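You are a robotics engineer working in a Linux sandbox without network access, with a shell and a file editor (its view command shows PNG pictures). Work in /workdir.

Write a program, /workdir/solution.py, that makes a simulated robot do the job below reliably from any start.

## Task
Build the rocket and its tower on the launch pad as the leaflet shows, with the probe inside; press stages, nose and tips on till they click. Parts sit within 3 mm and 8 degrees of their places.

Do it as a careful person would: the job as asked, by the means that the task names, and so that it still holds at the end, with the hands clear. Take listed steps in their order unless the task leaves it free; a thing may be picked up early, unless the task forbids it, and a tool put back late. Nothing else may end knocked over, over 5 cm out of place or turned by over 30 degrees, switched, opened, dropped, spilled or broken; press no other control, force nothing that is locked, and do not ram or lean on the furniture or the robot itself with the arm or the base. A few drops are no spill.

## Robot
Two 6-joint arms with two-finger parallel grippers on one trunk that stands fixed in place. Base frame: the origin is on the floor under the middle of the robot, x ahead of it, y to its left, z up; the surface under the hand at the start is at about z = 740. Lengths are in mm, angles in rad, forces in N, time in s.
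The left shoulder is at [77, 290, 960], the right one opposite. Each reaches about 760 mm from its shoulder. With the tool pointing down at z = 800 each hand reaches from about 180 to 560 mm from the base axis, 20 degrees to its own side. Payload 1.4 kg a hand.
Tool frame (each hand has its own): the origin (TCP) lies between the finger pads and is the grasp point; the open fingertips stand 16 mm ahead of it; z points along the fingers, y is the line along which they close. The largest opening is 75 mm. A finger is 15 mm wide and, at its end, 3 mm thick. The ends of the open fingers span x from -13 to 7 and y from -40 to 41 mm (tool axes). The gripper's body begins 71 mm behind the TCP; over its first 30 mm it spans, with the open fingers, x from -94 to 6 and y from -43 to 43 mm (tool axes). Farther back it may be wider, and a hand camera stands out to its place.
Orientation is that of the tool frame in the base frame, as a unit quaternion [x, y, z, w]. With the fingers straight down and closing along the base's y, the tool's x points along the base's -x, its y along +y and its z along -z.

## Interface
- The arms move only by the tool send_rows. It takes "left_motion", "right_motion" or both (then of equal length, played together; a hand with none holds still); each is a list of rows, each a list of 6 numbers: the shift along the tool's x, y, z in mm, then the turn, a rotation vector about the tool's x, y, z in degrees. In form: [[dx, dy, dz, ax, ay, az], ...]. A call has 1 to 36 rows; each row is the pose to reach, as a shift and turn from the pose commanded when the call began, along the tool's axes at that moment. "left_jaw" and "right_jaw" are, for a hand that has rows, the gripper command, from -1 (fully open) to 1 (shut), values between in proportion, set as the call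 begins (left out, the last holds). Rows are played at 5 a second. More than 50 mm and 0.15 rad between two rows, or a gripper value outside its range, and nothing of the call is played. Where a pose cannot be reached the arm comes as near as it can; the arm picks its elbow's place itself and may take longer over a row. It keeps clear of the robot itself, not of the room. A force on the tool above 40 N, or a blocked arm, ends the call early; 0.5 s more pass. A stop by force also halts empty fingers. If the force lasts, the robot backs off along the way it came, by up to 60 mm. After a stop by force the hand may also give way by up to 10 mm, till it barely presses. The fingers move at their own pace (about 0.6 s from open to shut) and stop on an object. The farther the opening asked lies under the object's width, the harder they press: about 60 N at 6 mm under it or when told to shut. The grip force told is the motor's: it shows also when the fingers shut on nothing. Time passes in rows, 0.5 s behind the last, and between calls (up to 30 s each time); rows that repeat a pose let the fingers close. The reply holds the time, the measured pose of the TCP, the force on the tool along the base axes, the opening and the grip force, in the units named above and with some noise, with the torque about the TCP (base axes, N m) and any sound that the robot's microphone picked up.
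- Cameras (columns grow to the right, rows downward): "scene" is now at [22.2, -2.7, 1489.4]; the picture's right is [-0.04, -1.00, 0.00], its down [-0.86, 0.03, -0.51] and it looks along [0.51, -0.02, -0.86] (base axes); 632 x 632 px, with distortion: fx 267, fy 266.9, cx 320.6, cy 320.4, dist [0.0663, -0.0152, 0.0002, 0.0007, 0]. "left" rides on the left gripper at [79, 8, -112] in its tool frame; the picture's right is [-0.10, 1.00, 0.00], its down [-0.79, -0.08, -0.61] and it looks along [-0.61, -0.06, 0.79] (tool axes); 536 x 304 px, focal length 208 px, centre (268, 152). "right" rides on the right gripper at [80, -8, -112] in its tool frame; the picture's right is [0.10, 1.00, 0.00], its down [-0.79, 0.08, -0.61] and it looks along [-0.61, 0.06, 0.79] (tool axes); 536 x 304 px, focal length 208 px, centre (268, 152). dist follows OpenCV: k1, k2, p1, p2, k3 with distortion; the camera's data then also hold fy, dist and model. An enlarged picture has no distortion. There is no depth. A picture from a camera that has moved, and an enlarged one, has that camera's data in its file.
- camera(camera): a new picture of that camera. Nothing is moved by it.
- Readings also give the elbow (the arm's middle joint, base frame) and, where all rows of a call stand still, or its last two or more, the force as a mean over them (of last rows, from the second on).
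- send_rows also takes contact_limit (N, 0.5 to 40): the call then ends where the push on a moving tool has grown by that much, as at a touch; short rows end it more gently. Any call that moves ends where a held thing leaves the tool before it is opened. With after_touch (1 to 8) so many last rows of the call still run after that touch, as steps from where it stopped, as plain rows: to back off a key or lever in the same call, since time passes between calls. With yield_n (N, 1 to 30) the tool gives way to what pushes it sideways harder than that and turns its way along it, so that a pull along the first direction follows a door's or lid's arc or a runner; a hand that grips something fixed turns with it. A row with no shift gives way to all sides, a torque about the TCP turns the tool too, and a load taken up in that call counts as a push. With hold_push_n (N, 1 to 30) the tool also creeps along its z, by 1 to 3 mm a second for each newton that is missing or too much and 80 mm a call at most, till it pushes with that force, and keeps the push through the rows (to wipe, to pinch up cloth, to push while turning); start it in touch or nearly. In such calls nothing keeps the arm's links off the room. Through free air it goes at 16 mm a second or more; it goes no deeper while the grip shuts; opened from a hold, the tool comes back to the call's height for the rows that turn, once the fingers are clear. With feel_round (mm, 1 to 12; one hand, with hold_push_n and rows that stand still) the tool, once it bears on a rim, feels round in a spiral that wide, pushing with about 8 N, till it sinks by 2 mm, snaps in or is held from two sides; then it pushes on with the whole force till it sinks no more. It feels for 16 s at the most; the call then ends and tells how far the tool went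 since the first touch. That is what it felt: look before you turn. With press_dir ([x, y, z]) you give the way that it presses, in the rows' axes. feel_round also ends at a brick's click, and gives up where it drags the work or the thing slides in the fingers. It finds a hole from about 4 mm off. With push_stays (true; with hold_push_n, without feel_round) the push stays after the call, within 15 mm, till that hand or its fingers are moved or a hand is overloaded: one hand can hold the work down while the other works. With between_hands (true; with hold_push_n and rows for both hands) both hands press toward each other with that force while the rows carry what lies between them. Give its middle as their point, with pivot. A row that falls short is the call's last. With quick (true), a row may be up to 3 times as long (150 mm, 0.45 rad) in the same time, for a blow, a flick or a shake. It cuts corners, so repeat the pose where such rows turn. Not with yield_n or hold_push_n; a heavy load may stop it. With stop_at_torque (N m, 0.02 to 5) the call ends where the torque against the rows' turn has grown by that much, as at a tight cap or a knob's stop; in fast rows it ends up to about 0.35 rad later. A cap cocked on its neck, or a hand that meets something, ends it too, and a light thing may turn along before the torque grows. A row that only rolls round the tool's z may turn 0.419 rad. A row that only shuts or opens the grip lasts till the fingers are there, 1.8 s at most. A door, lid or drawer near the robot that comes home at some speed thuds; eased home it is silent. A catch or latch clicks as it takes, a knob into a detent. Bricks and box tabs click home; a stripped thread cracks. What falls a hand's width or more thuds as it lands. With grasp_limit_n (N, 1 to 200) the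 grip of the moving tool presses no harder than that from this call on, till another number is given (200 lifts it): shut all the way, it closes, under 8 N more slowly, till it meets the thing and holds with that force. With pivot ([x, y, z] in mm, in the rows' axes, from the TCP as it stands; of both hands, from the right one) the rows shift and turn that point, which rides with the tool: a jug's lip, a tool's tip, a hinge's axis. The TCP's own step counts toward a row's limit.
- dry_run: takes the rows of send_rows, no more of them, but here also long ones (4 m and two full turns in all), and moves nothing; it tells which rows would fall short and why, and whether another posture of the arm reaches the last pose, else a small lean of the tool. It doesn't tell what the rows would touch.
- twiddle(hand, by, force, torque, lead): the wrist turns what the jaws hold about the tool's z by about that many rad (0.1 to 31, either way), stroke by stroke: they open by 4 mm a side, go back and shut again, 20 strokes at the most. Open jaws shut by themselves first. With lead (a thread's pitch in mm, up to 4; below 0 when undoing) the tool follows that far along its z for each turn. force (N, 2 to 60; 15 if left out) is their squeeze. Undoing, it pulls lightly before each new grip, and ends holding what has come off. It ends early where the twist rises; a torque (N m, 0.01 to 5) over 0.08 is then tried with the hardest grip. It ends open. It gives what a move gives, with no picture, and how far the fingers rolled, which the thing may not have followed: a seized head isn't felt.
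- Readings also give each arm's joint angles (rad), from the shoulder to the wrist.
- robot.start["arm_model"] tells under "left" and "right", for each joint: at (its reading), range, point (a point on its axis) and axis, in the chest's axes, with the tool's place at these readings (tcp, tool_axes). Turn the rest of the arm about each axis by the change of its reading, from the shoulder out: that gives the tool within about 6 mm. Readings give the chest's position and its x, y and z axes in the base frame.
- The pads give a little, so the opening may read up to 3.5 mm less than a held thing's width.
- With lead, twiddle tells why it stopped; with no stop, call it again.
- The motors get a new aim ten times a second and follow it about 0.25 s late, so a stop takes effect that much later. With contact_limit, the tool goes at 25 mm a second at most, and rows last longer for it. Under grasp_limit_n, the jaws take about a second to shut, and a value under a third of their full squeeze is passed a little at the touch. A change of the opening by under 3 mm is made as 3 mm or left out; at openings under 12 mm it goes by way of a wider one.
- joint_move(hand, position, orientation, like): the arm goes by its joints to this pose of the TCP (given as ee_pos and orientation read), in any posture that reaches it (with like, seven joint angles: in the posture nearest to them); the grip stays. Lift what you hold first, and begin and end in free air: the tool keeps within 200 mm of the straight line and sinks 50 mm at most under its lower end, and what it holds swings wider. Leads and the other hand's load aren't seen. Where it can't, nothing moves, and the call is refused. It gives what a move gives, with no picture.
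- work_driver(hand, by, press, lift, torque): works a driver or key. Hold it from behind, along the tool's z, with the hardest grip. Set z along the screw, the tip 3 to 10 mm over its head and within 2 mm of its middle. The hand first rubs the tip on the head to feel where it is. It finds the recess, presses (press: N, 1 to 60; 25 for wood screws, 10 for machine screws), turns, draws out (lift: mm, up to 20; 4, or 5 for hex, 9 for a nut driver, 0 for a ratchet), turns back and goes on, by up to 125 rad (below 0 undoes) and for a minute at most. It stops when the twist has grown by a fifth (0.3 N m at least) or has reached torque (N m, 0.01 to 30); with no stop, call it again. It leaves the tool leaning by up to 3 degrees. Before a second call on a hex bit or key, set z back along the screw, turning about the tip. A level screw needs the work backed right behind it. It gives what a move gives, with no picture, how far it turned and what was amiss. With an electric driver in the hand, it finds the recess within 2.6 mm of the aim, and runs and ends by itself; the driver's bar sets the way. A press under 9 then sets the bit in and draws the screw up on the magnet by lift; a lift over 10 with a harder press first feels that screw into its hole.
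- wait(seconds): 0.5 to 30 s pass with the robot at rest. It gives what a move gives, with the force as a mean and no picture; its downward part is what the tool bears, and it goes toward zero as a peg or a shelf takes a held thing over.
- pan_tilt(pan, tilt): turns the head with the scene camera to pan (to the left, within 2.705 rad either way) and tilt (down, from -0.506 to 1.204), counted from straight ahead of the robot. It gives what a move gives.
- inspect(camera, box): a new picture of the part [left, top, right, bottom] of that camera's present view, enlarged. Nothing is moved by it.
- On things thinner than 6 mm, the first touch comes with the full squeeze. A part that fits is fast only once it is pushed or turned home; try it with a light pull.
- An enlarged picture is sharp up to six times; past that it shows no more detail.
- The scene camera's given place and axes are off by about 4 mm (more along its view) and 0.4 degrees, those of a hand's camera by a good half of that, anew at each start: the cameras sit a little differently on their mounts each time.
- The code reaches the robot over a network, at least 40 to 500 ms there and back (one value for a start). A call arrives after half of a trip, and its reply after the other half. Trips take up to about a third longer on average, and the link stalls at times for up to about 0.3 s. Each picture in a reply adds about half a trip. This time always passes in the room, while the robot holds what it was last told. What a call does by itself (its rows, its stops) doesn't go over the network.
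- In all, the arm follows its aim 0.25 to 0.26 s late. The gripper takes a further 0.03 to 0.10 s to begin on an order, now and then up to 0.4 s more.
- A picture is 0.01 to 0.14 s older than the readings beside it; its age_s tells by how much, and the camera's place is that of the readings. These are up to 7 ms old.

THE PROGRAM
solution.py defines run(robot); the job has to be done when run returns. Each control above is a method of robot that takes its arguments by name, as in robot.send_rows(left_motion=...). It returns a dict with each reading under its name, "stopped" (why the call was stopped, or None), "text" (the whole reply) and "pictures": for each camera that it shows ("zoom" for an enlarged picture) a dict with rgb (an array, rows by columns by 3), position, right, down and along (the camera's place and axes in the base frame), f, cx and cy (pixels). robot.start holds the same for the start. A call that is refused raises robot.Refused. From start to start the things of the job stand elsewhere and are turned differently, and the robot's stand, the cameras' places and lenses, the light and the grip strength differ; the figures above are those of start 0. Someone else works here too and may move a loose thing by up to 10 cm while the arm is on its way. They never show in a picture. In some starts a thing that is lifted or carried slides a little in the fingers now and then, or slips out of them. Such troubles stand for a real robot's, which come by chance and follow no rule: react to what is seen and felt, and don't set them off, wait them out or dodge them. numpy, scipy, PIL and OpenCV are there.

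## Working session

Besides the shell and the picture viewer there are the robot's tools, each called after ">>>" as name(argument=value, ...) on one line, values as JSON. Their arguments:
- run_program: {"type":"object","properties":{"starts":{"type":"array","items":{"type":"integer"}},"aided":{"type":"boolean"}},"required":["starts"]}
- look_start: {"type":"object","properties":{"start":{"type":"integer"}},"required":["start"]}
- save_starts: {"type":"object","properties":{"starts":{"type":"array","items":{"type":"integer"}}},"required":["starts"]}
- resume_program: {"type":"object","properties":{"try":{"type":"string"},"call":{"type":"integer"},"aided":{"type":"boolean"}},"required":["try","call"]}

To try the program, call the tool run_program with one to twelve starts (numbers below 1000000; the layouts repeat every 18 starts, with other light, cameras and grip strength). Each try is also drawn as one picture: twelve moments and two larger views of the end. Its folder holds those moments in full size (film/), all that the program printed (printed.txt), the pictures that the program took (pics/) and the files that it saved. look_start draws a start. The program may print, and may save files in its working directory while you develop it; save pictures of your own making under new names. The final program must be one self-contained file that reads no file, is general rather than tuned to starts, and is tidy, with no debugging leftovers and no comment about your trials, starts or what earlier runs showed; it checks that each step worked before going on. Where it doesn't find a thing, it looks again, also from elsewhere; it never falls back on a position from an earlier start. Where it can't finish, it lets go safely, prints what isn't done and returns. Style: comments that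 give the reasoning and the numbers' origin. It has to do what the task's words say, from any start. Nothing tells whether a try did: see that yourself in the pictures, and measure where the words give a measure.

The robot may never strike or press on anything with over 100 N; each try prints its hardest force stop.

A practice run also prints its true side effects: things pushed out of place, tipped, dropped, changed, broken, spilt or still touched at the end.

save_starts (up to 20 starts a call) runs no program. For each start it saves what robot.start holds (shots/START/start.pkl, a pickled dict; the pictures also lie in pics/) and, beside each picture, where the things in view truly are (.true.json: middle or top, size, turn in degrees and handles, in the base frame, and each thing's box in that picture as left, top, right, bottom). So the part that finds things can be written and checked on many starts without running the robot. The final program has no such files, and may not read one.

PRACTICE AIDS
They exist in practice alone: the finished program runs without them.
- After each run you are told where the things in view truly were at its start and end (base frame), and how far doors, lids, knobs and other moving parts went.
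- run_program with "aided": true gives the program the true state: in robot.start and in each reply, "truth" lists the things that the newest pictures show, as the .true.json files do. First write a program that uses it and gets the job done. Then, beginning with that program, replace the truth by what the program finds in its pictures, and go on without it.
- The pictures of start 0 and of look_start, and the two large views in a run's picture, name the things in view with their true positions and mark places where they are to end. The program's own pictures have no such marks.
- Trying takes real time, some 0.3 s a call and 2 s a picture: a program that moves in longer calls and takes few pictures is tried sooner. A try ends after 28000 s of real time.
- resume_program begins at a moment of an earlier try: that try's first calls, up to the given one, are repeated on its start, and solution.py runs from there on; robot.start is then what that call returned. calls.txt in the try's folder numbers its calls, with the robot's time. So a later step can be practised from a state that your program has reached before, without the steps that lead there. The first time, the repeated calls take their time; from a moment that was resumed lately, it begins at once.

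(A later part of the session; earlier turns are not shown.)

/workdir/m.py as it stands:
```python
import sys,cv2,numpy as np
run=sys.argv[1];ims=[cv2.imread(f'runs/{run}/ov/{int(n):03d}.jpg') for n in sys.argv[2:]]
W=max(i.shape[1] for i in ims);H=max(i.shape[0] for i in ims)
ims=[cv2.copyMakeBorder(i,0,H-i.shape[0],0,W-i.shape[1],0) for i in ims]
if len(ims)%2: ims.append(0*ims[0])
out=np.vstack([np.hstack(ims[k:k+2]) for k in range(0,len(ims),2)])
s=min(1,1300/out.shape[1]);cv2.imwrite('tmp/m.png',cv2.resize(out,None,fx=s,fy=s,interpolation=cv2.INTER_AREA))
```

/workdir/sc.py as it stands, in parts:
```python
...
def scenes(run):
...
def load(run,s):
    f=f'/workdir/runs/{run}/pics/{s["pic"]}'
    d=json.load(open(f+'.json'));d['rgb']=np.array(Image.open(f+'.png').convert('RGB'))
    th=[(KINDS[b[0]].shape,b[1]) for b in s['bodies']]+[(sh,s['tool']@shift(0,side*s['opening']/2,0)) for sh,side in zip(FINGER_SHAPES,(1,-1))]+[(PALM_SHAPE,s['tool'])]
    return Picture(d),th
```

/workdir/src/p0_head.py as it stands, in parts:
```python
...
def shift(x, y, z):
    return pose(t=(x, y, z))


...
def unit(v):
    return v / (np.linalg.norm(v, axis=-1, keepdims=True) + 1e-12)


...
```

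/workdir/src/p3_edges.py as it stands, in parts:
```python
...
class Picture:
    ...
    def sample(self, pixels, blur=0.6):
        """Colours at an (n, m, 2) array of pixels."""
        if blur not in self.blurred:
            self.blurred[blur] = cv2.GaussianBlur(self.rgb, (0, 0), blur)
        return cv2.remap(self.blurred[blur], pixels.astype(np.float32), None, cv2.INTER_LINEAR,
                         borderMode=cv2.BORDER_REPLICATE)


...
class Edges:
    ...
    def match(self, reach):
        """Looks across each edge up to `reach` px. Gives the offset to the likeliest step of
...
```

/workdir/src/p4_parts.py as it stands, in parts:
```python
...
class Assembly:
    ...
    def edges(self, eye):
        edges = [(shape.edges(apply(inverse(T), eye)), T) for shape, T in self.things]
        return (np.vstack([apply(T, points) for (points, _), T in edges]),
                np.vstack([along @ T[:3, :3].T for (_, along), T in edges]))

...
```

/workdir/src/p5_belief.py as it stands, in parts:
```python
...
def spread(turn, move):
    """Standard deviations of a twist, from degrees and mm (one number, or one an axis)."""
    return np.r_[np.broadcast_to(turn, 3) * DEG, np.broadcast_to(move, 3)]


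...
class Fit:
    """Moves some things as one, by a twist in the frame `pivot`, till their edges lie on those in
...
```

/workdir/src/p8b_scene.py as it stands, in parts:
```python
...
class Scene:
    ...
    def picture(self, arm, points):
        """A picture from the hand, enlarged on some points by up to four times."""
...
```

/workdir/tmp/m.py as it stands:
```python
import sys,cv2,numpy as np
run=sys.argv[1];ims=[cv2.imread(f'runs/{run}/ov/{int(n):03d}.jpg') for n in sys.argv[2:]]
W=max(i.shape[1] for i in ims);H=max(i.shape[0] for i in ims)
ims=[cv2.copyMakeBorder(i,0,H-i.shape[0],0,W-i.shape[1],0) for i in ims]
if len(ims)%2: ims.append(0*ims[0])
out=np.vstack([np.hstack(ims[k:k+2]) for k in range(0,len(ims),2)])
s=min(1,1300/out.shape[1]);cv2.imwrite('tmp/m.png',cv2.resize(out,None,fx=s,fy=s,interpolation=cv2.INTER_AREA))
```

View /workdir/tmp/m.png

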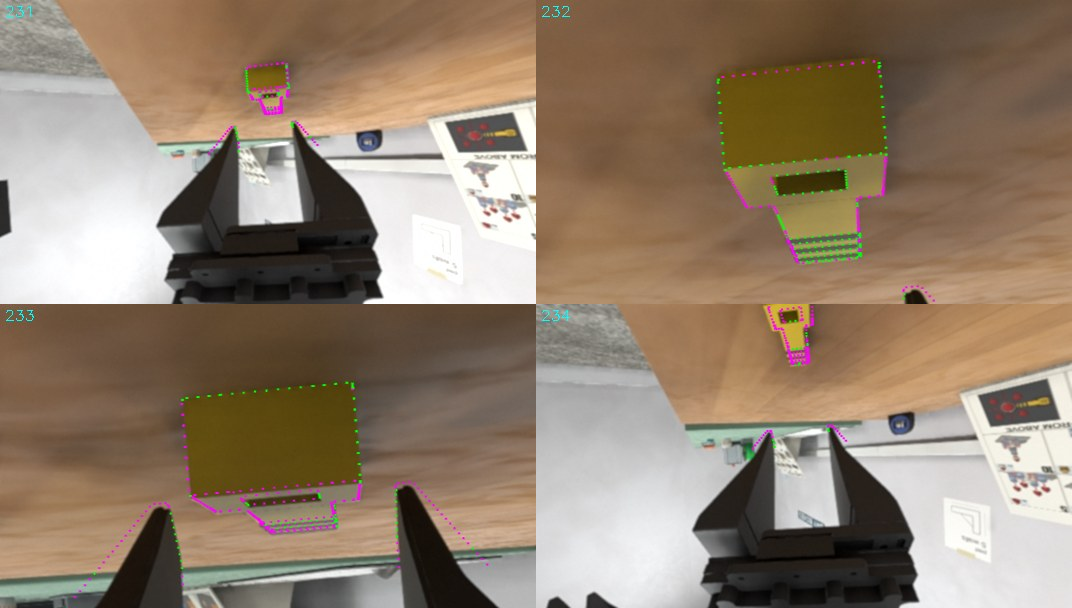

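```bash
cd /workdir && for r in 026_start5 026_start0 026_start7 026_start2; do echo "#### $r"; grep -n -B3 "SETBACK" runs/$r/log.txt | grep -v "pic err\|travel\|^--" | cut -c1-150 | awk '/SETBACK/{print prev; print; next}{prev=$0}' | grep -v "no way" | head -44; done
```

```text
#### 026_start5
59-      pic 11 padd:307/0.77/0.5 taill:398/0.12/0.2
61:!! SETBACK the tail does not show in the hand
88-      pic 20 taill:433/0.16/1.0
89:!! SETBACK the right arm did not get where it was sent
90-      pic 21 lowek:37/0.92/0.3 collr:78/1.00/0.3 uppek:136/0.95/0.1 probe:52/0.94/0.2 tower:133/0.94/0.3 taill:271/0.25/0.9
92:!! SETBACK the tail has been laid down unseen
99-      pic 24 taill:425/0.33/0.5
101:!! SETBACK the tail is not between the fingers
191-    slid [-0.4  -0.47 12.54] [ 0.02 -0.37 -0.15] F [-2.2, 0.3, 2.3]
192:!! SETBACK the tail does not go in
784-      pic 167 tipp:92/0.17/1.9
785:!! SETBACK the tip is not where it was
794-      pic 171 tipp:93/0.10/1.4
795:!! SETBACK the tip is not where it was
1028-      pic 212 probe:138/0.00/0.0
1029:!! SETBACK the probe is not where it was
1251-      pic 256 tipp:28/0.00/0.0 tipp:15/0.00/0.0 tipp:16/0.00/0.0 lowek:107/0.37/2.2 collr:54/0.34/1.6 uppek:146/0.14/0.3 nosee:86/0.32/0.5 tower:
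1252:!! SETBACK the tower is not as it was left
1253-    ## 952 send_rows left hand out of reach, approached as far as the arm can: row 4 (row 4: the arm is stretched; short by 4.0 mm and 0.0 rad)
1254:!! SETBACK the left arm was stopped on its way
1268-      pic 261 tipp:29/0.00/0.0 tipp:19/0.21/0.2 tipp:23/0.00/0.0 lowek:33/0.01/0.2 uppek:97/0.02/0.1 nosee:38/0.00/0.0 tower:203/0.17/1.9 towem:2
1269:!! SETBACK the tower arm does not show in the hand
1268-      pic 261 tipp:29/0.00/0.0 tipp:19/0.21/0.2 tipp:23/0.00/0.0 lowek:33/0.01/0.2 uppek:97/0.02/0.1 nosee:38/0.00/0.0 tower:203/0.17/1.9 towem:2
1279:!! SETBACK the tower arm has been laid down unseen
1300-      pic 270 tipp:35/0.71/0.1 lowek:55/0.98/0.6 collr:41/1.00/0.2 uppek:152/0.90/0.2 nosee:139/0.81/1.0 tower:114/0.96/0.2 towem:352/0.37/0.7
1302:!! SETBACK the tower arm does not show in the hand
1300-      pic 270 tipp:35/0.71/0.1 lowek:55/0.98/0.6 collr:41/1.00/0.2 uppek:152/0.90/0.2 nosee:139/0.81/1.0 tower:114/0.96/0.2 towem:352/0.37/0.7
1303:!! SETBACK the left arm did not get where it was sent
1372-      pic 288 towem:256/0.37/1.2
1374:!! SETBACK the tower arm is not where it was let go
1421-      pic 305 padd:143/0.78/0.4 tower:204/0.79/1.1
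1424-      pic 306 padd:34/0.95/0.5 finn:33/0.68/0.3 finn:36/0.99/0.1 finn:14/1.00/0.2 taill:27/0.96/0.2 boosr:62/0.95/0.1 boosr:33/0.88/0.3 boosr:62/
1426-      pic 307 finn:12/0.76/0.1 boosr:31/0.69/0.3 tipp:18/0.64/0.2 tipp:26/0.76/0.2 lowek:93/0.83/1.1 collr:38/0.97/0.4 uppek:64/0.97/0.8 nosee:69
1443-      pic 315 tower:51/0.02/1.5 towem:431/0.03/0.9
1503-      pic 337 tower:65/0.02/0.1 towem:413/0.07/3.9
#### 026_start0
97-      pic 21 towem:361/0.00/0.0
98:!! SETBACK the tower arm is not where it was
392-    hover [-0.07  0.6  -0.26 -0.58  0.13] 4.02 True
393:!! SETBACK the fin has slid in the fingers
454-      pic 97 padd:470/0.76/0.5 taill:385/0.85/1.7 finn:136/0.20/0.6
455:!! SETBACK the fin is not where it was let go
475-      pic 105 padd:277/0.79/0.4 rackk:254/0.79/0.6 finn:63/0.58/0.1 finn:35/0.98/0.0 finn:34/0.84/0.1 taill:197/0.93/0.3 boosr:152/0.91/0.5 boosr:
475-      pic 105 padd:277/0.79/0.4 rackk:254/0.79/0.6 finn:63/0.58/0.1 finn:35/0.98/0.0 finn:34/0.84/0.1 taill:197/0.93/0.3 boosr:152/0.91/0.5 boosr:
475-      pic 105 padd:277/0.79/0.4 rackk:254/0.79/0.6 finn:63/0.58/0.1 finn:35/0.98/0.0 finn:34/0.84/0.1 taill:197/0.93/0.3 boosr:152/0.91/0.5 boosr:
475-      pic 105 padd:277/0.79/0.4 rackk:254/0.79/0.6 finn:63/0.58/0.1 finn:35/0.98/0.0 finn:34/0.84/0.1 taill:197/0.93/0.3 boosr:152/0.91/0.5 boosr:
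475-      pic 105 padd:277/0.79/0.4 rackk:254/0.79/0.6 finn:63/0.58/0.1 finn:35/0.98/0.0 finn:34/0.84/0.1 taill:197/0.93/0.3 boosr:152/0.91/0.5 boosr:
475-      pic 105 padd:277/0.79/0.4 rackk:254/0.79/0.6 finn:63/0.58/0.1 finn:35/0.98/0.0 finn:34/0.84/0.1 taill:197/0.93/0.3 boosr:152/0.91/0.5 boosr:
475-      pic 105 padd:277/0.79/0.4 rackk:254/0.79/0.6 finn:63/0.58/0.1 finn:35/0.98/0.0 finn:34/0.84/0.1 taill:197/0.93/0.3 boosr:152/0.91/0.5 boosr:
475-      pic 105 padd:277/0.79/0.4 rackk:254/0.79/0.6 finn:63/0.58/0.1 finn:35/0.98/0.0 finn:34/0.84/0.1 taill:197/0.93/0.3 boosr:152/0.91/0.5 boosr:
475-      pic 105 padd:277/0.79/0.4 rackk:254/0.79/0.6 finn:63/0.58/0.1 finn:35/0.98/0.0 finn:34/0.84/0.1 taill:197/0.93/0.3 boosr:152/0.91/0.5 boosr:
475-      pic 105 padd:277/0.79/0.4 rackk:254/0.79/0.6 finn:63/0.58/0.1 finn:35/0.98/0.0 finn:34/0.84/0.1 taill:197/0.93/0.3 boosr:152/0.91/0.5 boosr:
#### 026_start7
456-    ## 310 send_rows left hand out of reach, approached as far as the arm can: row 4 (row 4: the arm would meet the robot's body; short by 4.0 mm 
457:!! SETBACK the left arm was stopped on its way
#### 026_start2
255-    hover [ 2.04 -4.74 -0.47 16.02  5.35] 3.88 False
256:!! SETBACK the fin does not come over its seat
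978-    hover [-1.89 -2.89  0.3  -5.4   1.84] 20.72 True
979:!! SETBACK the left arm did not get where it was sent
994-    hover [-1.84 -2.54  0.83  2.6   2.96] 18.87 True
995:!! SETBACK the left arm did not get where it was sent
1010-    hover [-0.63 -0.77  0.   -2.44  2.81] 19.69 True
1011:!! SETBACK the left arm did not get where it was sent
1023-    ## 758 send_rows left hand out of reach, approached as far as the arm can: row 2 (row 2: joint 3 at its end (1 is at the shoulder); short by 
1024:!! SETBACK the left arm was stopped on its way
1029-    ## 761 send_rows left hand out of reach, approached as far as the arm can: row 11 (row 11: joint 3 at its end (1 is at the shoulder); short b
1030:!! SETBACK the left arm was stopped on its way
1045-    hover [-2.49 -3.36  0.3   0.32 -0.99] 18.4 True
1046:!! SETBACK the left arm did not get where it was sent
1062-    hover [-1.59 -2.32 -0.72 -5.05  3.26] 21.26 True
1063:!! SETBACK the left arm did not get where it was sent
1211-      pic 233 towem:327/0.35/1.1
1213:!! SETBACK the tower arm is not between the fingers
1226-      pic 238 towem:325/0.32/0.8
1228:!! SETBACK the tower arm is not between the fingers
1239-      pic 242 towem:319/0.37/1.2
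1241:!! SETBACK the tower arm is not between the fingers
1254-      pic 247 towem:303/0.35/0.7
1256:!! SETBACK the tower arm is not between the fingers
1264-      pic 250 towem:308/0.35/1.1
1266:!! SETBACK the tower arm is not between the fingers
1339-      pic 267 padd:15/1.00/0.6 tower:119/0.02/0.0 towem:390/0.22/2.1
1341:!! SETBACK the tower arm is not where it was let go
1397-      pic 289 tower:80/0.01/0.2 towem:431/0.04/1.5
1460-      pic 313 tower:76/0.36/0.4 towem:413/0.10/1.4
1517-      pic 335 tower:76/0.36/0.2 towem:414/0.09/1.4
1574-      pic 357 tower:76/0.38/0.3 towem:428/0.10/1.4
1631-      pic 379 tower:76/0.32/0.4 towem:422/0.07/2.3
1688-      pic 401 tower:76/0.30/0.4 towem:429/0.10/1.2
1745-      pic 423 tower:76/0.36/0.4 towem:413/0.09/1.5
1802-      pic 445 tower:76/0.29/0.4 towem:426/0.08/1.2
```

```bash
cd /workdir && sed -n '36,104p' runs/026_start5/log.txt | grep -v "travel\|found" | cut -c1-170; python3 m.py 026_start5 9 11 20 24
```

```text
      pic orient 946 0.92 [ 0.23 -0.11 -0.1  -1.16 -0.41  0.33]
      pic 5 padd:299/0.95/0.8 rackk:228/0.92/0.5 finn:65/0.88/0.3 finn:48/0.88/0.3 finn:38/0.85/0.1 finn:35/0.98/0.3 taill:23/0.59/0.1 boosr:86/0.99/0.2 lowek:34/0.86/0.1
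      pic orient 1262 0.86 [-0.08  0.07  0.12 -1.02 -0.21  0.68]
      pic 6 padd:256/0.84/0.4 taill:193/0.79/0.1 boosr:90/0.96/0.6 boosr:72/0.96/0.2 boosr:63/0.96/0.0 boosr:48/0.95/0.0 tipp:16/0.46/0.1 tipp:13/0.92/0.1 lowek:70/0.91/0
      pic err tower arm [ 1.82 -2.07  0.23] tilt 0.0 0
== step 0 pick tail right cost 1.21 lean 45 at [ 681. -114.  785.] seat short 0 t 87 call 26
      pic orient 383 0.7 [-0.12  0.23  0.11  0.75  1.13  0.05]
      pic 7 padd:31/1.00/0.6 taill:284/0.57/0.4 tower:70/0.95/0.9
      pic 8 taill:375/0.53/1.6
      pic err tail [ 3.77 -3.5  -0.02] tilt 0.0 0
  gripped 47.4 after 2 [ 0.8  -0.24  0.34  2.56  0.29 -0.56]
      pic 9 taill:430/0.47/0.9
      pic err tail [ 3.42 -2.39  0.02] tilt 1.63 2
  lifted True [-0.3  -0.01  0.29 -0.14  0.4   0.16] 47.4
== step 0 deliver tail right cost 0.4 lean 45 at [ 556. -126.  798.] seat short 0 t 98 call 35
      pic orient 717 0.83 [ 0.04 -0.06  0.02 -0.04  0.26 -1.09]
      pic 10 padd:331/0.79/0.9 boosr:107/0.82/0.3 lowek:107/0.68/0.2 collr:83/1.00/0.2 uppek:58/0.98/0.1 tower:30/0.97/0.3 taill:189/0.22/0.1
      pic err tail [ 4.12 -1.6   4.59] tilt 1.26 3
      pic orient 307 0.77 [ 0.01 -0.01  0.   -0.04  0.1  -0.03]
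      pic 11 padd:307/0.77/0.5 taill:398/0.12/0.2
      pic err tail [ 4.19 -1.58  4.58] tilt 1.24 3
!! SETBACK the tail does not show in the hand
      pic 12 padd:304/0.82/0.5 boosr:98/0.92/0.6 lowek:107/0.90/0.2 collr:83/0.99/0.2 uppek:76/0.99/0.3 tower:50/0.92/0.2 taill:189/0.18/0.1
      pic err tail [ 3.61 -1.46  5.23] tilt 2.32 4
== step 0 deliver tail right cost 9.65 lean 44 at [345.  92. 786.] table short 0.0 t 108 call 40
      pic orient 355 0.95 [-0.23 -0.03  0.24  0.52  0.98  0.64]
      pic 13 padd:12/0.82/0.1 lowek:14/1.00/0.1 collr:64/0.99/0.2 uppek:151/0.95/0.4 probe:53/0.92/0.5 tower:61/1.00/0.4 taill:189/0.26/0.2
      pic err tail [ 4.07 -0.89  5.2 ] tilt 1.39 3
    slid tail 0.16 0.63 [-1.1   1.56  0.37 -0.45 -0.86 -5.63]
      pic 14 taill:430/0.63/1.6
      pic err tail [ 4.64 -0.95 -0.45] tilt 3.29 3
  put down [ 0.12 -0.39 -0.    1.71  0.72 -0.15] [-1.3, -0.9, 0.3]
      pic 15 taill:477/0.89/0.5
      pic err tail [ 5.83 -0.45  0.  ] tilt 0.0 0
== step 0 pick tail right cost 0.25 lean 30 at [351.  96. 786.] seat short 0 t 121 call 49
      pic orient 631 0.86 [-0.11 -0.07 -0.12  0.36  0.27 -0.62]
      pic 16 taill:307/0.91/0.7 lowek:141/0.90/1.0 uppek:54/0.90/0.4 probe:47/0.96/0.5 nosee:79/0.84/0.3
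      pic 17 taill:445/0.82/1.5
      pic err tail [ 5.23 -0.54 -0.03] tilt 0.0 0
  gripped 47.1 after 2 [ 0.03  0.36  0.18  0.    0.72 -0.91]
      pic 18 taill:432/0.17/0.5
  lifted False [-0. -0. -0. -0. -0.  0.] 46.9
== step 0 deliver tail right cost 9.22 lean 30 at [347.  96. 787.] table short 0.0 t 132 call 58
      pic orient 343 0.98 [-0.01  0.08 -0.    0.4   0.05  0.  ]
      pic 19 padd:21/0.95/0.2 collr:69/1.00/0.2 uppek:143/0.97/0.3 probe:44/1.00/0.3 tower:66/1.00/0.2 taill:268/0.22/0.8
      pic 20 taill:433/0.16/1.0
!! SETBACK the right arm did not get where it was sent
      pic 21 lowek:37/0.92/0.3 collr:78/1.00/0.3 uppek:136/0.95/0.1 probe:52/0.94/0.2 tower:133/0.94/0.3 taill:271/0.25/0.9
!! SETBACK the tail has been laid down unseen
      pic 22 padd:92/0.95/0.4 lowek:28/0.68/0.2 collr:62/1.00/0.2 uppek:148/0.96/0.3 probe:45/0.96/0.1 nosee:101/0.92/0.4 tower:100/1.00/0.5
== step 0 pick tail right cost 0.34 lean 23 at [334.  71. 787.] seat short 0 t 163 call 75
      pic orient 429 0.74 [-0.01  0.03 -0.06 -0.35 -0.03  0.13]
      pic 23 taill:269/0.62/0.9 probe:40/0.85/0.6 nosee:119/0.88/0.5
      pic 24 taill:425/0.33/0.5
      pic err tail [ 5.17 -1.32 -0.01] tilt 0.0 0
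!! SETBACK the tail is not between the fingers
      pic 25 taill:263/0.66/0.4 probe:40/0.97/0.6 nosee:119/0.90/0.4
== step 0 pick tail right cost 0.49 lean 23 at [331.  72. 786.] seat short 0 t 173 call 81
```

View /workdir/tmp/m.png

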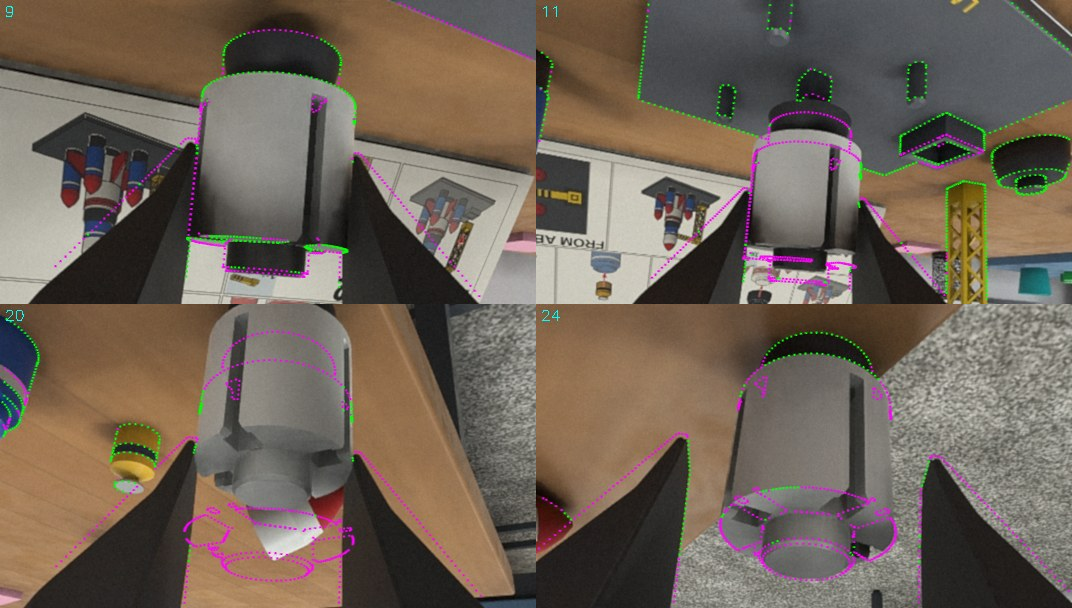

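```bash
cd /workdir && cat sc.py pv.py lib.py ed.py | head -90; ls runs/026_start5 runs/026_start5/pics | head -20; cat src/p1_shapes.py | sed -n 1,30p
```

```text
from lib import *
import json
from PIL import Image
KINDS={k.name:k for k in [PAD,RACK]+[s[0] for s in STEPS]}
def scenes(run):
    D=f'/workdir/runs/{run}'
    if os.path.exists(D+'/scenes.pkl'): return pickle.load(open(D+'/scenes.pkl','rb'))
    F=sorted((f[:-5] for f in os.listdir(D+'/pics') if f.endswith('json') and not f.startswith('000')),key=lambda f:int(f.split('_')[0]))
    f=open(D+'/scenes2.pkl','rb');out=[]
    while True:
        try: s=pickle.load(f)
        except Exception: return out
        s['pic']=F[s['pic']];out.append(s)
def load(run,s):
    f=f'/workdir/runs/{run}/pics/{s["pic"]}'
    d=json.load(open(f+'.json'));d['rgb']=np.array(Image.open(f+'.png').convert('RGB'))
    th=[(KINDS[b[0]].shape,b[1]) for b in s['bodies']]+[(sh,s['tool']@shift(0,side*s['opening']/2,0)) for sh,side in zip(FINGER_SHAPES,(1,-1))]+[(PALM_SHAPE,s['tool'])]
    return Picture(d),th
"""Refits close-ups of a kind with the present model; montage with overlay."""
from sc import *
name=sys.argv[2];rng=np.random.default_rng(0);ims=[]
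show=[int(a) for a in sys.argv[3].split(',')] if len(sys.argv)>3 else []
k=0;Z=int(os.environ.get("Z",300))
for run in sys.argv[1].split(','):
    for s in scenes(run):
        if 'zoom' not in s['pic']: continue
        for i,b in enumerate(s['bodies']):
            if b[0]==name and b[4] and b[4][0]>60 and not b[2]:
                p,th=load(run,s)
                f=Fit(p,s['cam'],th,[i],th[i][1],np.diag(spread(2,2)**2),rng)
                th=[(sh,T) for (sh,_),T in zip(th,f.poses())]
                print(k,run,s['n'],'held' if b[3] else '    ','was %d %.2f'%b[4][:2],'now %d %.2f'%(f.count,f.share),'up %.2f'%th[i][1][2,2],f.twist/spread(1,1))
                if k in show:
                    E=Edges(p,s['cam'],th,[i]);off,st=E.match(2.5)
                    lo=np.maximum(E.pixel.min(0)-15,0).astype(int);hi=np.minimum(E.pixel.max(0)+15,p.size).astype(int)
                    raw=p.rgb.clip(0,255).astype('u1')[lo[1]:hi[1],lo[0]:hi[0]];z=Z/max(raw.shape[:2])
                    raw=cv2.resize(raw,None,fx=z,fy=z,interpolation=cv2.INTER_CUBIC);im=raw.copy()
                    for q,o,t in zip((E.pixel-lo+.5)*z-.5,off,st): cv2.circle(im,tuple(np.round(q*4).astype(int).tolist()),5,(0,255,0) if t>.1 and abs(o)<1.3 else (255,0,255),-1,cv2.LINE_AA,2)
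                    c=np.zeros((2*Z,Z,3),'u1');c[:raw.shape[0],:raw.shape[1]]=raw;c[Z:Z+raw.shape[0],:raw.shape[1]]=im;ims.append(c)
                k+=1
if ims: Image.fromarray(np.hstack(ims)).save('tmp/pv.png')
import glob,pickle,time,os,sys
for _f in sorted(glob.glob('/workdir/src/p*.py'))+['/workdir/hooks.py']: exec(compile(open(_f).read(),_f,'exec'))
np.set_printoptions(precision=2,suppress=True,linewidth=170)
DEV.f=sys.stdout;DEV.save=False
def sub(path, old, new, count=1):
    s=open(path).read()
    assert s.count(old)>=1, (path, old)
    open(path,'w').write(s.replace(old,new,count))
def between(path, start, end, new):
    s=open(path).read()
    a=s.index(start);b=s.index(end,a) if end else len(s)
    open(path,'w').write(s[:a]+new+s[b:])
runs/026_start5:
calls.txt
ck
film
film.png
log.txt
ov
pics
printed.txt
scenes2.pkl
solution.py
tiles.pkl
trace.pkl

runs/026_start5/pics:
000_left.json
000_left.png
000_right.json
000_right.png
000_scene.json

# ---------------------------------------------------------------------------
# Shapes: turned solids and convex blocks, which rays can hit and which have edges
# ---------------------------------------------------------------------------

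# Colours as the scene camera shows them in neutral light: on walls, which the wood tints, and on tops.
# UNKNOWN stands for whatever has no one colour (a lattice, print, the room). GLINT is gold that mirrors
# what is near: the head sees its colour, but no edge can be foretold on it.
(UNKNOWN, GLINT, WOOD, WHITE, RED, BLUE, BLACK, YELLOW, NAVY, SILVER, SLATE, GREY, RUBBER, GOLD) = range(14)
WALLS = np.array([(0, 0, 0), (135, 98, 31), (108, 77, 52), (159, 149, 143), (118, 36, 32), (41, 65, 121), (39, 32, 29),
                  (145, 111, 23), (40, 35, 44), (145, 144, 146), (64, 63, 68), (62, 60, 63), (35, 34, 35),
                  (135, 98, 31)], np.float32)
TOPS = np.array([(0, 0, 0), (205, 163, 74), (154, 113, 77), (220, 219, 218), (169, 44, 46), (51, 94, 180), (56, 55, 56),
                 (220, 183, 46), (36, 40, 66), (171, 170, 173), (92, 93, 101), (108, 106, 112), (48, 47, 48),
                 (205, 163, 74)], np.float32)
EDGE_STEP = 1.6     # mm between the points at which an edge is looked for


def fractions(length):
    n = int(length / EDGE_STEP + 0.37) + 1
    return (np.arange(n) + 0.5) / n


class Turned:
    """A solid of revolution. Its outline runs from the axis at the bottom out, up and back in;
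    each (radius, height, colour) gives the colour of the stretch that ends there."""

    def __init__(self, outline, at=(0, 0)):
        self.r, self.z, colour = np.array(outline, float).T
        self.colour = colour[1:].astype(int)
```

```bash
cd /workdir && cat > t40.py <<'E'
from sc import *
rng=np.random.default_rng(0)
def traced(E):
    s=np.arange(-10,11)*.5
    line=E.pixel[:,None]+s[:,None]*E.normal[:,None]
    tangent=(E.normal[:,::-1]*[1,-1])[:,None]
    colour=sum(E.picture.sample(line+k*1.5*tangent,.6) for k in(-1,0,1))/3
    size=np.linalg.norm((colour[:,4:]-colour[:,:-4])@E.whiten,axis=2);s=s[2:-2]
    k=size.argmax(1)
    return np.abs(s[k]),size.max(1)
rows=[]
for run in sys.argv[1:]:
    for s in scenes(run):
        if 'zoom' not in s['pic']: continue
        c=[i for i,b in enumerate(s['bodies']) if b[4] and b[4][0]>60 and not b[2] and b[0] not in('pad','rack')]
        if not c: continue
        i=c[-1];p,th=load(run,s);out=[]
        for d in (0,1,2):
            t=list(th)
            if d==1: t[i]=(th[i][0],shift(*unit(rng.standard_normal(3))*6)@th[i][1])
            if d==2: t[i]=(th[i][0],shift(*unit(rng.standard_normal(3)*[1,1,0])*25)@th[i][1])
            f=Fit(p,s['cam'],t,[i],t[i][1]@shift(*t[i][0].centre),np.diag(spread(1,1)**2),rng)
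            E=f.edges(3.0) if f.count else None
            if E is None: out+=[np.nan]*3;continue
            o,m=traced(E);off,st=E.match(2)
            met=(st>.1)&(np.abs(off)<1.3)
            out+=[f.share,np.average(met|((o<=1)&(m>5)),weights=E.clear),f.surprise]
        rows.append((run,s['n'],s['bodies'][i][0],s['bodies'][i][3],s['bodies'][i][4][1],*out))
pickle.dump(rows,open('tmp/t40.pkl','wb'))
A=np.array([r[5:] for r in rows],float)
for k,n in enumerate(['true','6mm','25mm']):
    ok=np.isfinite(A[:,3*k])&(A[:,3*k+2]<5 if k else True)
    print(n,ok.sum(),'old',np.percentile(A[ok,3*k],[2,5,10,25,50,75,90,95,98]),'\n      new',np.percentile(A[ok,3*k+1],[2,5,10,25,50,75,90,95,98]))
for r in rows:
    if r[5]<.5: print(*r[:4],np.array(r[4:8]))
E
OMP_NUM_THREADS=1 timeout 550 python3 t40.py 026_start5 026_start2 026_start7 026_start0 2>&1 | tail -70
```

```text
026_start2 86 booster True [0.04 0.05 0.55 0.23]
026_start2 209 nose True [0.48 0.49 0.67 0.5 ]
026_start2 211 nose True [0.46 0.48 0.64 0.44]
026_start2 233 tower arm False [0.35 0.36 0.67 1.01]
026_start2 238 tower arm False [0.32 0.4  0.7  0.92]
026_start2 242 tower arm False [0.37 0.34 0.71 0.83]
026_start2 247 tower arm False [0.35 0.42 0.65 0.8 ]
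026_start2 250 tower arm False [0.35 0.36 0.7  0.76]
026_start2 261 tower arm False [0.18 0.26 0.32 1.36]
026_start2 263 tower arm False [0.22 0.23 0.37 2.23]
026_start2 265 tower arm False [0.1  0.1  0.13 1.53]
026_start2 267 tower arm False [0.22 0.22 0.27 3.07]
026_start2 269 tower arm False [0.12 0.13 0.23 0.98]
026_start2 271 tower arm False [0.03 0.04 0.07 0.6 ]
026_start2 273 tower arm False [0.04 0.06 0.11 0.74]
026_start2 285 tower arm False [0.12 0.12 0.19 1.26]
026_start2 287 tower arm False [0.01 0.05 0.07 0.73]
026_start2 289 tower arm False [0.04 0.06 0.11 0.48]
026_start2 291 tower arm False [0.09 0.09 0.14 1.19]
026_start2 293 tower arm False [0.04 0.04 0.07 0.5 ]
026_start2 295 tower arm False [0.03 0.08 0.11 0.9 ]
026_start2 309 tower arm False [0.08 0.09 0.14 1.99]
026_start2 311 tower arm False [0.14 0.17 0.29 2.3 ]
026_start2 313 tower arm False [0.1  0.07 0.1  0.65]
026_start2 315 tower arm False [0.09 0.13 0.21 1.78]
026_start2 317 tower arm False [0.12 0.1  0.2  2.33]
026_start2 319 tower arm False [0.09 0.05 0.09 0.43]
026_start2 331 tower arm False [0.1  0.07 0.13 1.76]
026_start2 333 tower arm False [0.16 0.15 0.25 2.36]
026_start2 335 tower arm False [0.09 0.1  0.15 0.38]
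026_start2 337 tower arm False [0.06 0.06 0.11 1.73]
026_start2 339 tower arm False [0.2  0.14 0.23 1.92]
026_start2 341 tower arm False [0.1  0.1  0.16 0.43]
026_start2 353 tower arm False [0.09 0.04 0.06 0.96]
026_start2 355 tower arm False [0.19 0.18 0.27 2.1 ]
026_start2 357 tower arm False [0.1  0.1  0.16 0.5 ]
026_start2 359 tower arm False [0.09 0.06 0.11 1.92]
026_start2 361 tower arm False [0.17 0.2  0.28 2.25]
026_start2 363 tower arm False [0.1  0.07 0.12 0.52]
026_start2 375 tower arm False [0.11 0.08 0.11 1.5 ]
026_start2 377 tower arm False [0.22 0.15 0.26 2.02]
026_start2 379 tower arm False [0.07 0.08 0.14 0.56]
026_start2 381 tower arm False [0.11 0.05 0.08 1.41]
026_start2 383 tower arm False [0.22 0.19 0.29 2.31]
026_start2 385 tower arm False [0.08 0.05 0.13 0.57]
026_start2 397 tower arm False [0.11 0.03 0.08 1.5 ]
026_start2 399 tower arm False [0.14 0.18 0.28 1.52]
026_start2 401 tower arm False [0.1  0.07 0.11 0.58]
026_start2 403 tower arm False [0.1  0.06 0.11 1.95]
026_start2 405 tower arm False [0.19 0.14 0.23 1.07]
026_start2 407 tower arm False [0.07 0.06 0.12 0.61]
026_start2 419 tower arm False [0.08 0.11 0.16 1.47]
026_start2 421 tower arm False [0.08 0.07 0.13 1.65]
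026_start2 423 tower arm False [0.09 0.07 0.11 0.53]
026_start2 425 tower arm False [0.22 0.22 0.31 1.97]
026_start2 427 tower arm False [0.12 0.06 0.08 1.56]
026_start2 429 tower arm False [0.08 0.07 0.11 0.59]
026_start2 441 tower arm False [0.16 0.14 0.19 1.1 ]
026_start2 443 tower arm False [0.1  0.05 0.1  1.55]
026_start2 445 tower arm False [0.08 0.08 0.12 0.54]
026_start7 44 fin True [0.53 0.48 0.89 0.32]
026_start7 182 nose True [0.49 0.5  0.74 0.24]
026_start0 21 tower arm False [0.   0.   0.04 0.01]
026_start0 91 fin False [0.38 0.34 0.33 0.68]
026_start0 93 fin False [0.2  0.11 0.12 0.48]
026_start0 95 fin False [0.23 0.16 0.16 0.15]
026_start0 97 fin False [0.2  0.06 0.09 0.07]
026_start0 99 fin False [0.27 0.11 0.12 0.06]
026_start0 101 fin False [0.2  0.1  0.11 0.35]
026_start0 103 fin False [0.2  0.06 0.08 0.17]
```

```bash
cd /workdir && cat > tmp/a.py <<'E'
import pickle,numpy as np
np.set_printoptions(precision=2,suppress=True,linewidth=170)
rows=[r for r in pickle.load(open('tmp/t40.pkl','rb')) if not(r[0][-1]=='2' and r[1]>255) and not (r[0][-1]=='5' and r[1]>288) and not(r[0][-1]=='0' and r[1]>90)]
A=np.array([r[5:] for r in rows],float)
for k,n in enumerate(['true','6mm','25mm']):
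    ok=np.isfinite(A[:,3*k])&(A[:,3*k+2]<5 if k else True)
    print(n,ok.sum(),'old',np.percentile(A[ok,3*k],[2,5,10,25,50,75,90,95,98]),'\n        new',np.percentile(A[ok,3*k+1],[2,5,10,25,50,75,90,95,98]))
for r in rows:
    if r[5]<.5 and r[0][-1]=='5': print(*r[:4],np.array(r[4:8]))
E
python3 tmp/a.py
```

```text
true 519 old [0.28 0.49 0.57 0.68 0.82 0.88 0.92 0.95 0.96] 
        new [0.39 0.64 0.7  0.84 0.9  0.95 0.97 0.98 0.99]
6mm 480 old [0.02 0.04 0.06 0.16 0.34 0.54 0.68 0.75 0.79] 
        new [0.05 0.08 0.11 0.21 0.39 0.58 0.73 0.79 0.83]
25mm 518 old [0.   0.   0.   0.01 0.03 0.07 0.17 0.27 0.39] 
        new [0.   0.   0.01 0.03 0.07 0.14 0.26 0.3  0.44]
026_start5 9 tail True [0.47 0.44 0.64 0.12]
026_start5 11 tail True [0.12 0.28 0.29 1.64]
026_start5 18 tail True [0.17 0.16 0.19 0.75]
026_start5 20 tail True [0.16 0.16 0.18 0.67]
026_start5 24 tail False [0.33 0.33 0.47 0.63]
026_start5 167 tip False [0.17 0.1  0.1  0.93]
026_start5 171 tip False [0.1  0.15 0.17 1.83]
026_start5 212 probe False [0. 0. 0. 0.]
026_start5 231 nose True [0.53 0.49 0.64 0.48]
026_start5 241 tower False [0.16 0.16 0.23 0.35]
026_start5 261 tower arm True [0.31 0.32 0.73 0.68]
026_start5 270 tower arm True [0.37 0.43 0.73 0.65]
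026_start5 282 tower arm False [0.31 0.27 0.38 2.26]
026_start5 284 tower arm False [0.2  0.29 0.42 2.54]
026_start5 286 tower arm False [0.3  0.26 0.3  2.7 ]
026_start5 288 tower arm False [0.37 0.29 0.32 2.5 ]
```

```bash
cd /workdir && sed -n '222,262p' runs/026_start2/log.txt | grep -v "travel\|found\|pic err" | cut -c1-170; echo ....; sed -n '955,1000p;1018,1032p;1063,1130p' runs/026_start2/log.txt | grep -v "travel\|found\|pic " | cut -c1-190
```

```text
  gripped 2.9 after 2 [-0.44  0.28  0.07  0.97  0.37 -0.46]
      pic 42 finn:84/0.93/0.6
  lifted True [-0.16 -0.58 -0.03  0.11  0.14 -0.22] 2.9
== step 3 deliver fin right cost 4.89 lean -15 at [557. -59. 804.] seat short 0 t 289 call 158
      pic orient 816 0.84 [ 0.15  0.27  0.16  0.79  0.02 -0.95]
      pic 43 padd:105/1.00/1.7 rackk:197/0.95/0.5 finn:83/0.98/0.9 finn:57/0.58/0.3 finn:50/0.85/0.3 taill:277/0.90/0.3 boosr:18/1.00/0.1 boosr:13/1.00/0.1 tipp:18/1.00/0
      pic orient 532 0.78 [ 0.1  -0.03  0.03  0.17  0.24  0.  ]
      pic 44 padd:208/1.00/1.1 finn:88/0.26/0.2 taill:237/0.79/0.9 finn:84/0.82/0.2
    hover [ 0.47 -0.58 -0.29  2.38 -1.13] 3.78 False
      pic orient 497 0.78 [-0.09  0.1  -0.02  0.01 -0.92  0.07]
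      pic 45 padd:204/1.00/0.9 finn:84/0.20/0.1 taill:209/0.78/1.3 finn:74/0.57/0.2
    hover [ 0.31 -0.57 -0.2   1.72 -1.07] 3.56 True
    hover [ 0.4  -0.45  0.53 -1.01 -1.25] 12.12 False
    hover [ 0.8   0.09 -0.76 -1.49 -0.61] 5.28 False
    hover [ 0.91 -0.55 -0.55  0.32 -0.26] 10.51 False
    hover [ 0.94 -0.7  -0.3  -0.54 -0.61] 12.17 False
    hover [ 1.24 -0.07 -1.   -3.12  0.47] 5.34 False
    hover [ 1.13 -0.84 -0.82 -0.78  0.21] 13.28 False
    hover [ 0.84 -0.77 -0.97 -1.22 -0.54] 9.45 False
    hover [ 1.14 -1.35 -0.81  1.16  0.07] 9.44 False
    hover [ 1.24 -2.69  0.47  4.17  1.29] -0.27 False
    hover [ 1.46 -3.41  0.38  8.08  2.17] 0.8 False
    hover [ 1.5  -3.54  0.37  8.31  2.69] 3.59 False
    hover [ 1.26 -2.2  -0.48  4.08  1.94] 0.89 False
    hover [ 1.65 -3.37 -0.47  9.49  3.73] 1.36 False
    hover [ 1.74 -3.62 -0.49 10.62  3.91] 0.95 False
    hover [ 2.11 -4.81 -0.47 16.57  5.67] -0.44 False
    hover [ 2.04 -4.74 -0.47 16.02  5.35] 3.88 False
!! SETBACK the fin does not come over its seat
      pic 46 padd:105/0.99/1.5 rackk:193/0.96/0.7 finn:83/1.00/1.2 finn:58/0.79/0.4 finn:45/0.87/0.5 taill:300/0.86/0.9 tipp:16/1.00/0.2 finn:52/0.91/0.1
== step 3 deliver fin right cost 9.37 lean -15 at [557. -58. 803.] seat short 0 t 323 call 181
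      pic orient 791 0.92 [ 0.02  0.01 -0.03 -0.08 -0.42 -0.57]
      pic 47 padd:103/1.00/0.3 rackk:199/0.95/0.4 finn:83/0.98/1.1 finn:59/0.81/0.5 finn:53/0.92/0.5 taill:267/0.88/1.1 tipp:13/1.00/0.2 finn:52/0.83/0.1
....
    hover [-1.03 -2.14  4.42 -1.07  0.17] 9.54 False
    hover [-0.92 -2.11  5.17 -2.34  2.14] 13.59 False
    hover [-1.51 -3.    5.32  0.69 -0.97] -0.27 False
    hover [-1.46 -2.87  5.37 -1.95 -0.15] 26.5 False
    hover [-1.59 -3.04  6.56  0.5  -1.88] 4.39 False
    hover [-1.24 -2.12  7.14 -4.96  1.67] 16.01 False
    hover [-1.34 -3.04  8.04 -0.22  0.95] 7.55 False
    hover [-1.76 -2.98  8.54 -0.41 -0.12] 7.81 False
    hover [-1.45 -3.31  8.22  0.62 -0.27] 3.4 False
    landed [-1.34 -0.2   6.38] [ 1.35  3.48 -9.38] F [0.6, -0.9, 5.6]
    slide 4 [ 0.44 -2.48  7.33] [ 0.89  3.07 -9.58] F [-3.5, 2.4, 3.6]
    slide 6 [ 1.93 -3.03  6.96] [ 0.73  2.94 -9.52] F [-2.2, 1.5, 6.9]
    slide 8 [ 5.12 -4.25  6.83] [ 0.36  2.41 -9.39] F [-3.7, 0.8, 7.7]
    slide 11 [ 9.19 -5.7   6.29] [ 0.03  1.71 -9.33] F [-2.0, 1.8, 12.4]
    slid probe 0.16 0.72 [ 0.4   1.77 -0.06  0.19 -0.45  0.14]
    slid [12.22 -6.74  9.66] [ 0.15  2.79 -9.39] F [-1.3, 0.5, 2.8]
    hover [-1.75 -2.92  0.15 -7.03  2.1 ] 22.32 False
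    hover [-1.89 -2.89  0.3  -5.4   1.84] 20.72 True
!! SETBACK the left arm did not get where it was sent
== step 16 deliver probe left cost 1.97 lean 38 at [553. -15. 938.] seat short 0 t 1657 call 738
    hover [-1.88 -2.66  0.84  2.1   2.7 ] 20.67 False
    hover [-1.84 -2.54  0.83  2.6   2.96] 18.87 True
!! SETBACK the left arm did not get where it was sent
== step 16 deliver probe left cost 2.34 lean 38 at [550. -20. 938.] seat short 0 t 1681 call 746
    slid probe 0.36 0.77 [ 0.68  0.84  0.04 -0.24  0.11  0.41]
    ## 758 send_rows left hand out of reach, approached as far as the arm can: row 2 (row 2: joint 3 at its end (1 is at the shoulder); short by 6.0 mm and 0.017 rad)
!! SETBACK the left arm was stopped on its way
== step 16 deliver probe left cost 6.68 lean 38 at [551. -20. 938.] seat short 0 t 1715 call 760
    ## 761 send_rows left hand out of reach, approached as far as the arm can: row 11 (row 11: joint 3 at its end (1 is at the shoulder); short by 27.0 mm and 0.087 rad)
!! SETBACK the left arm was stopped on its way
!! SETBACK the left arm did not get where it was sent
== step 16 deliver probe left cost 7.9 lean 40 at [550. -22. 937.] seat short 0 t 1764 call 779
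    left [0.27 0.12 0.41] [-0.07  0.12 -0.02] F [-1.7, 0.4, 0.3]
== step 17 pick nose left cost 12.57 lean -16 at [624. 372. 770.] seat short 0 t 1775 call 782
    slid nose 0.58 0.83 [ 0.42 -1.94  1.07  0.99 -0.08  2.56]
  gripped 38.9 after 2 [ 2.47 -1.12 -0.08 -0.01  0.32 -0.59]
  lifted True [ 0.    0.22  0.01  2.16 -0.03  0.53] 38.9
== step 17 deliver nose left cost 8.45 lean 92 at [559. -13. 925.] seat short 0 t 1788 call 791
    hover [-0.01 -0.15 -0.16  0.18 -0.6 ] 10.07 False
    hover [ 0.02 -0.34 -0.11  0.41 -0.74] 10.63 True
    hover [ 0.5   0.45 -0.15 -0.25 -0.43] 6.96 False
    hover [ 0.56  0.53 -0.16 -0.23 -0.26] 7.5 False
    hover [ 0.39  0.48 -0.1  -0.3  -0.4 ] 5.82 False
    hover [ 0.39  0.39  0.07  0.26 -0.56] 6.23 True
    hover [ 0.81  0.49 -0.3  -0.51  0.1 ] 6.94 False
    hover [ 0.57 -0.25 -0.24 -0.02 -0.2 ] 4.9 False
    hover [ 0.55 -0.31 -0.14  0.49 -0.5 ] 5.14 True
    hover [ 0.6  -0.06 -0.24 -0.39  0.  ] 4.89 False
    hover [ 0.58 -0.14 -0.17  0.16  0.04] 5.3 True
    landed [-0.14  0.16  1.71] [-0.44  0.65  0.33] F [-1.0, 0.4, 0.1]
    slide 4 [-0.64 -0.69  0.8 ] [-0.41  0.35  0.16] F [0.5, -0.5, 2.8]
    slide 6 [-0.46  0.09 -0.24] [-0.44  0.37  0.18] F [0.4, -0.9, 5.1]
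    slid [-0.36 -0.59  2.06] [-0.44 -0.01  0.07] F [-1.1, -0.9, 2.5]
    press 12 [-1.49 -1.09 -1.89] [-0.65 -0.47 -0.17] F [0.6, -0.9, 11.8]
    press 16 [-2.01 -1.35 -3.77] [-0.84 -0.98 -0.33] F [-0.7, 0.4, 14.9]
    press 20 [-2.81 -1.29 -5.19] [-0.86 -1.09 -0.4 ] F [-0.5, 0.6, 18.8]
    press 24 [-4.11 -0.85 -8.61] [-0.95 -1.17 -0.48] F [-0.1, -0.5, 21.5]
    !! heard: snap
    !! stopped in row 6 (left hand): the arm was blocked; the commanded pose is now the measured one
    press 28 [-2.83 -1.41  0.44] [-1.32 -2.01 -0.24] F [0.4, -0.6, 1.6]
    left [-0.05 -0.01 -0.15] [ 0.06 -0.01 -0.  ] F [-1.9, -0.7, 1.5]
== step 18 pick tower left cost 0.57 lean 38 at [597. 164. 849.] seat short 0 t 1892 call 822
```

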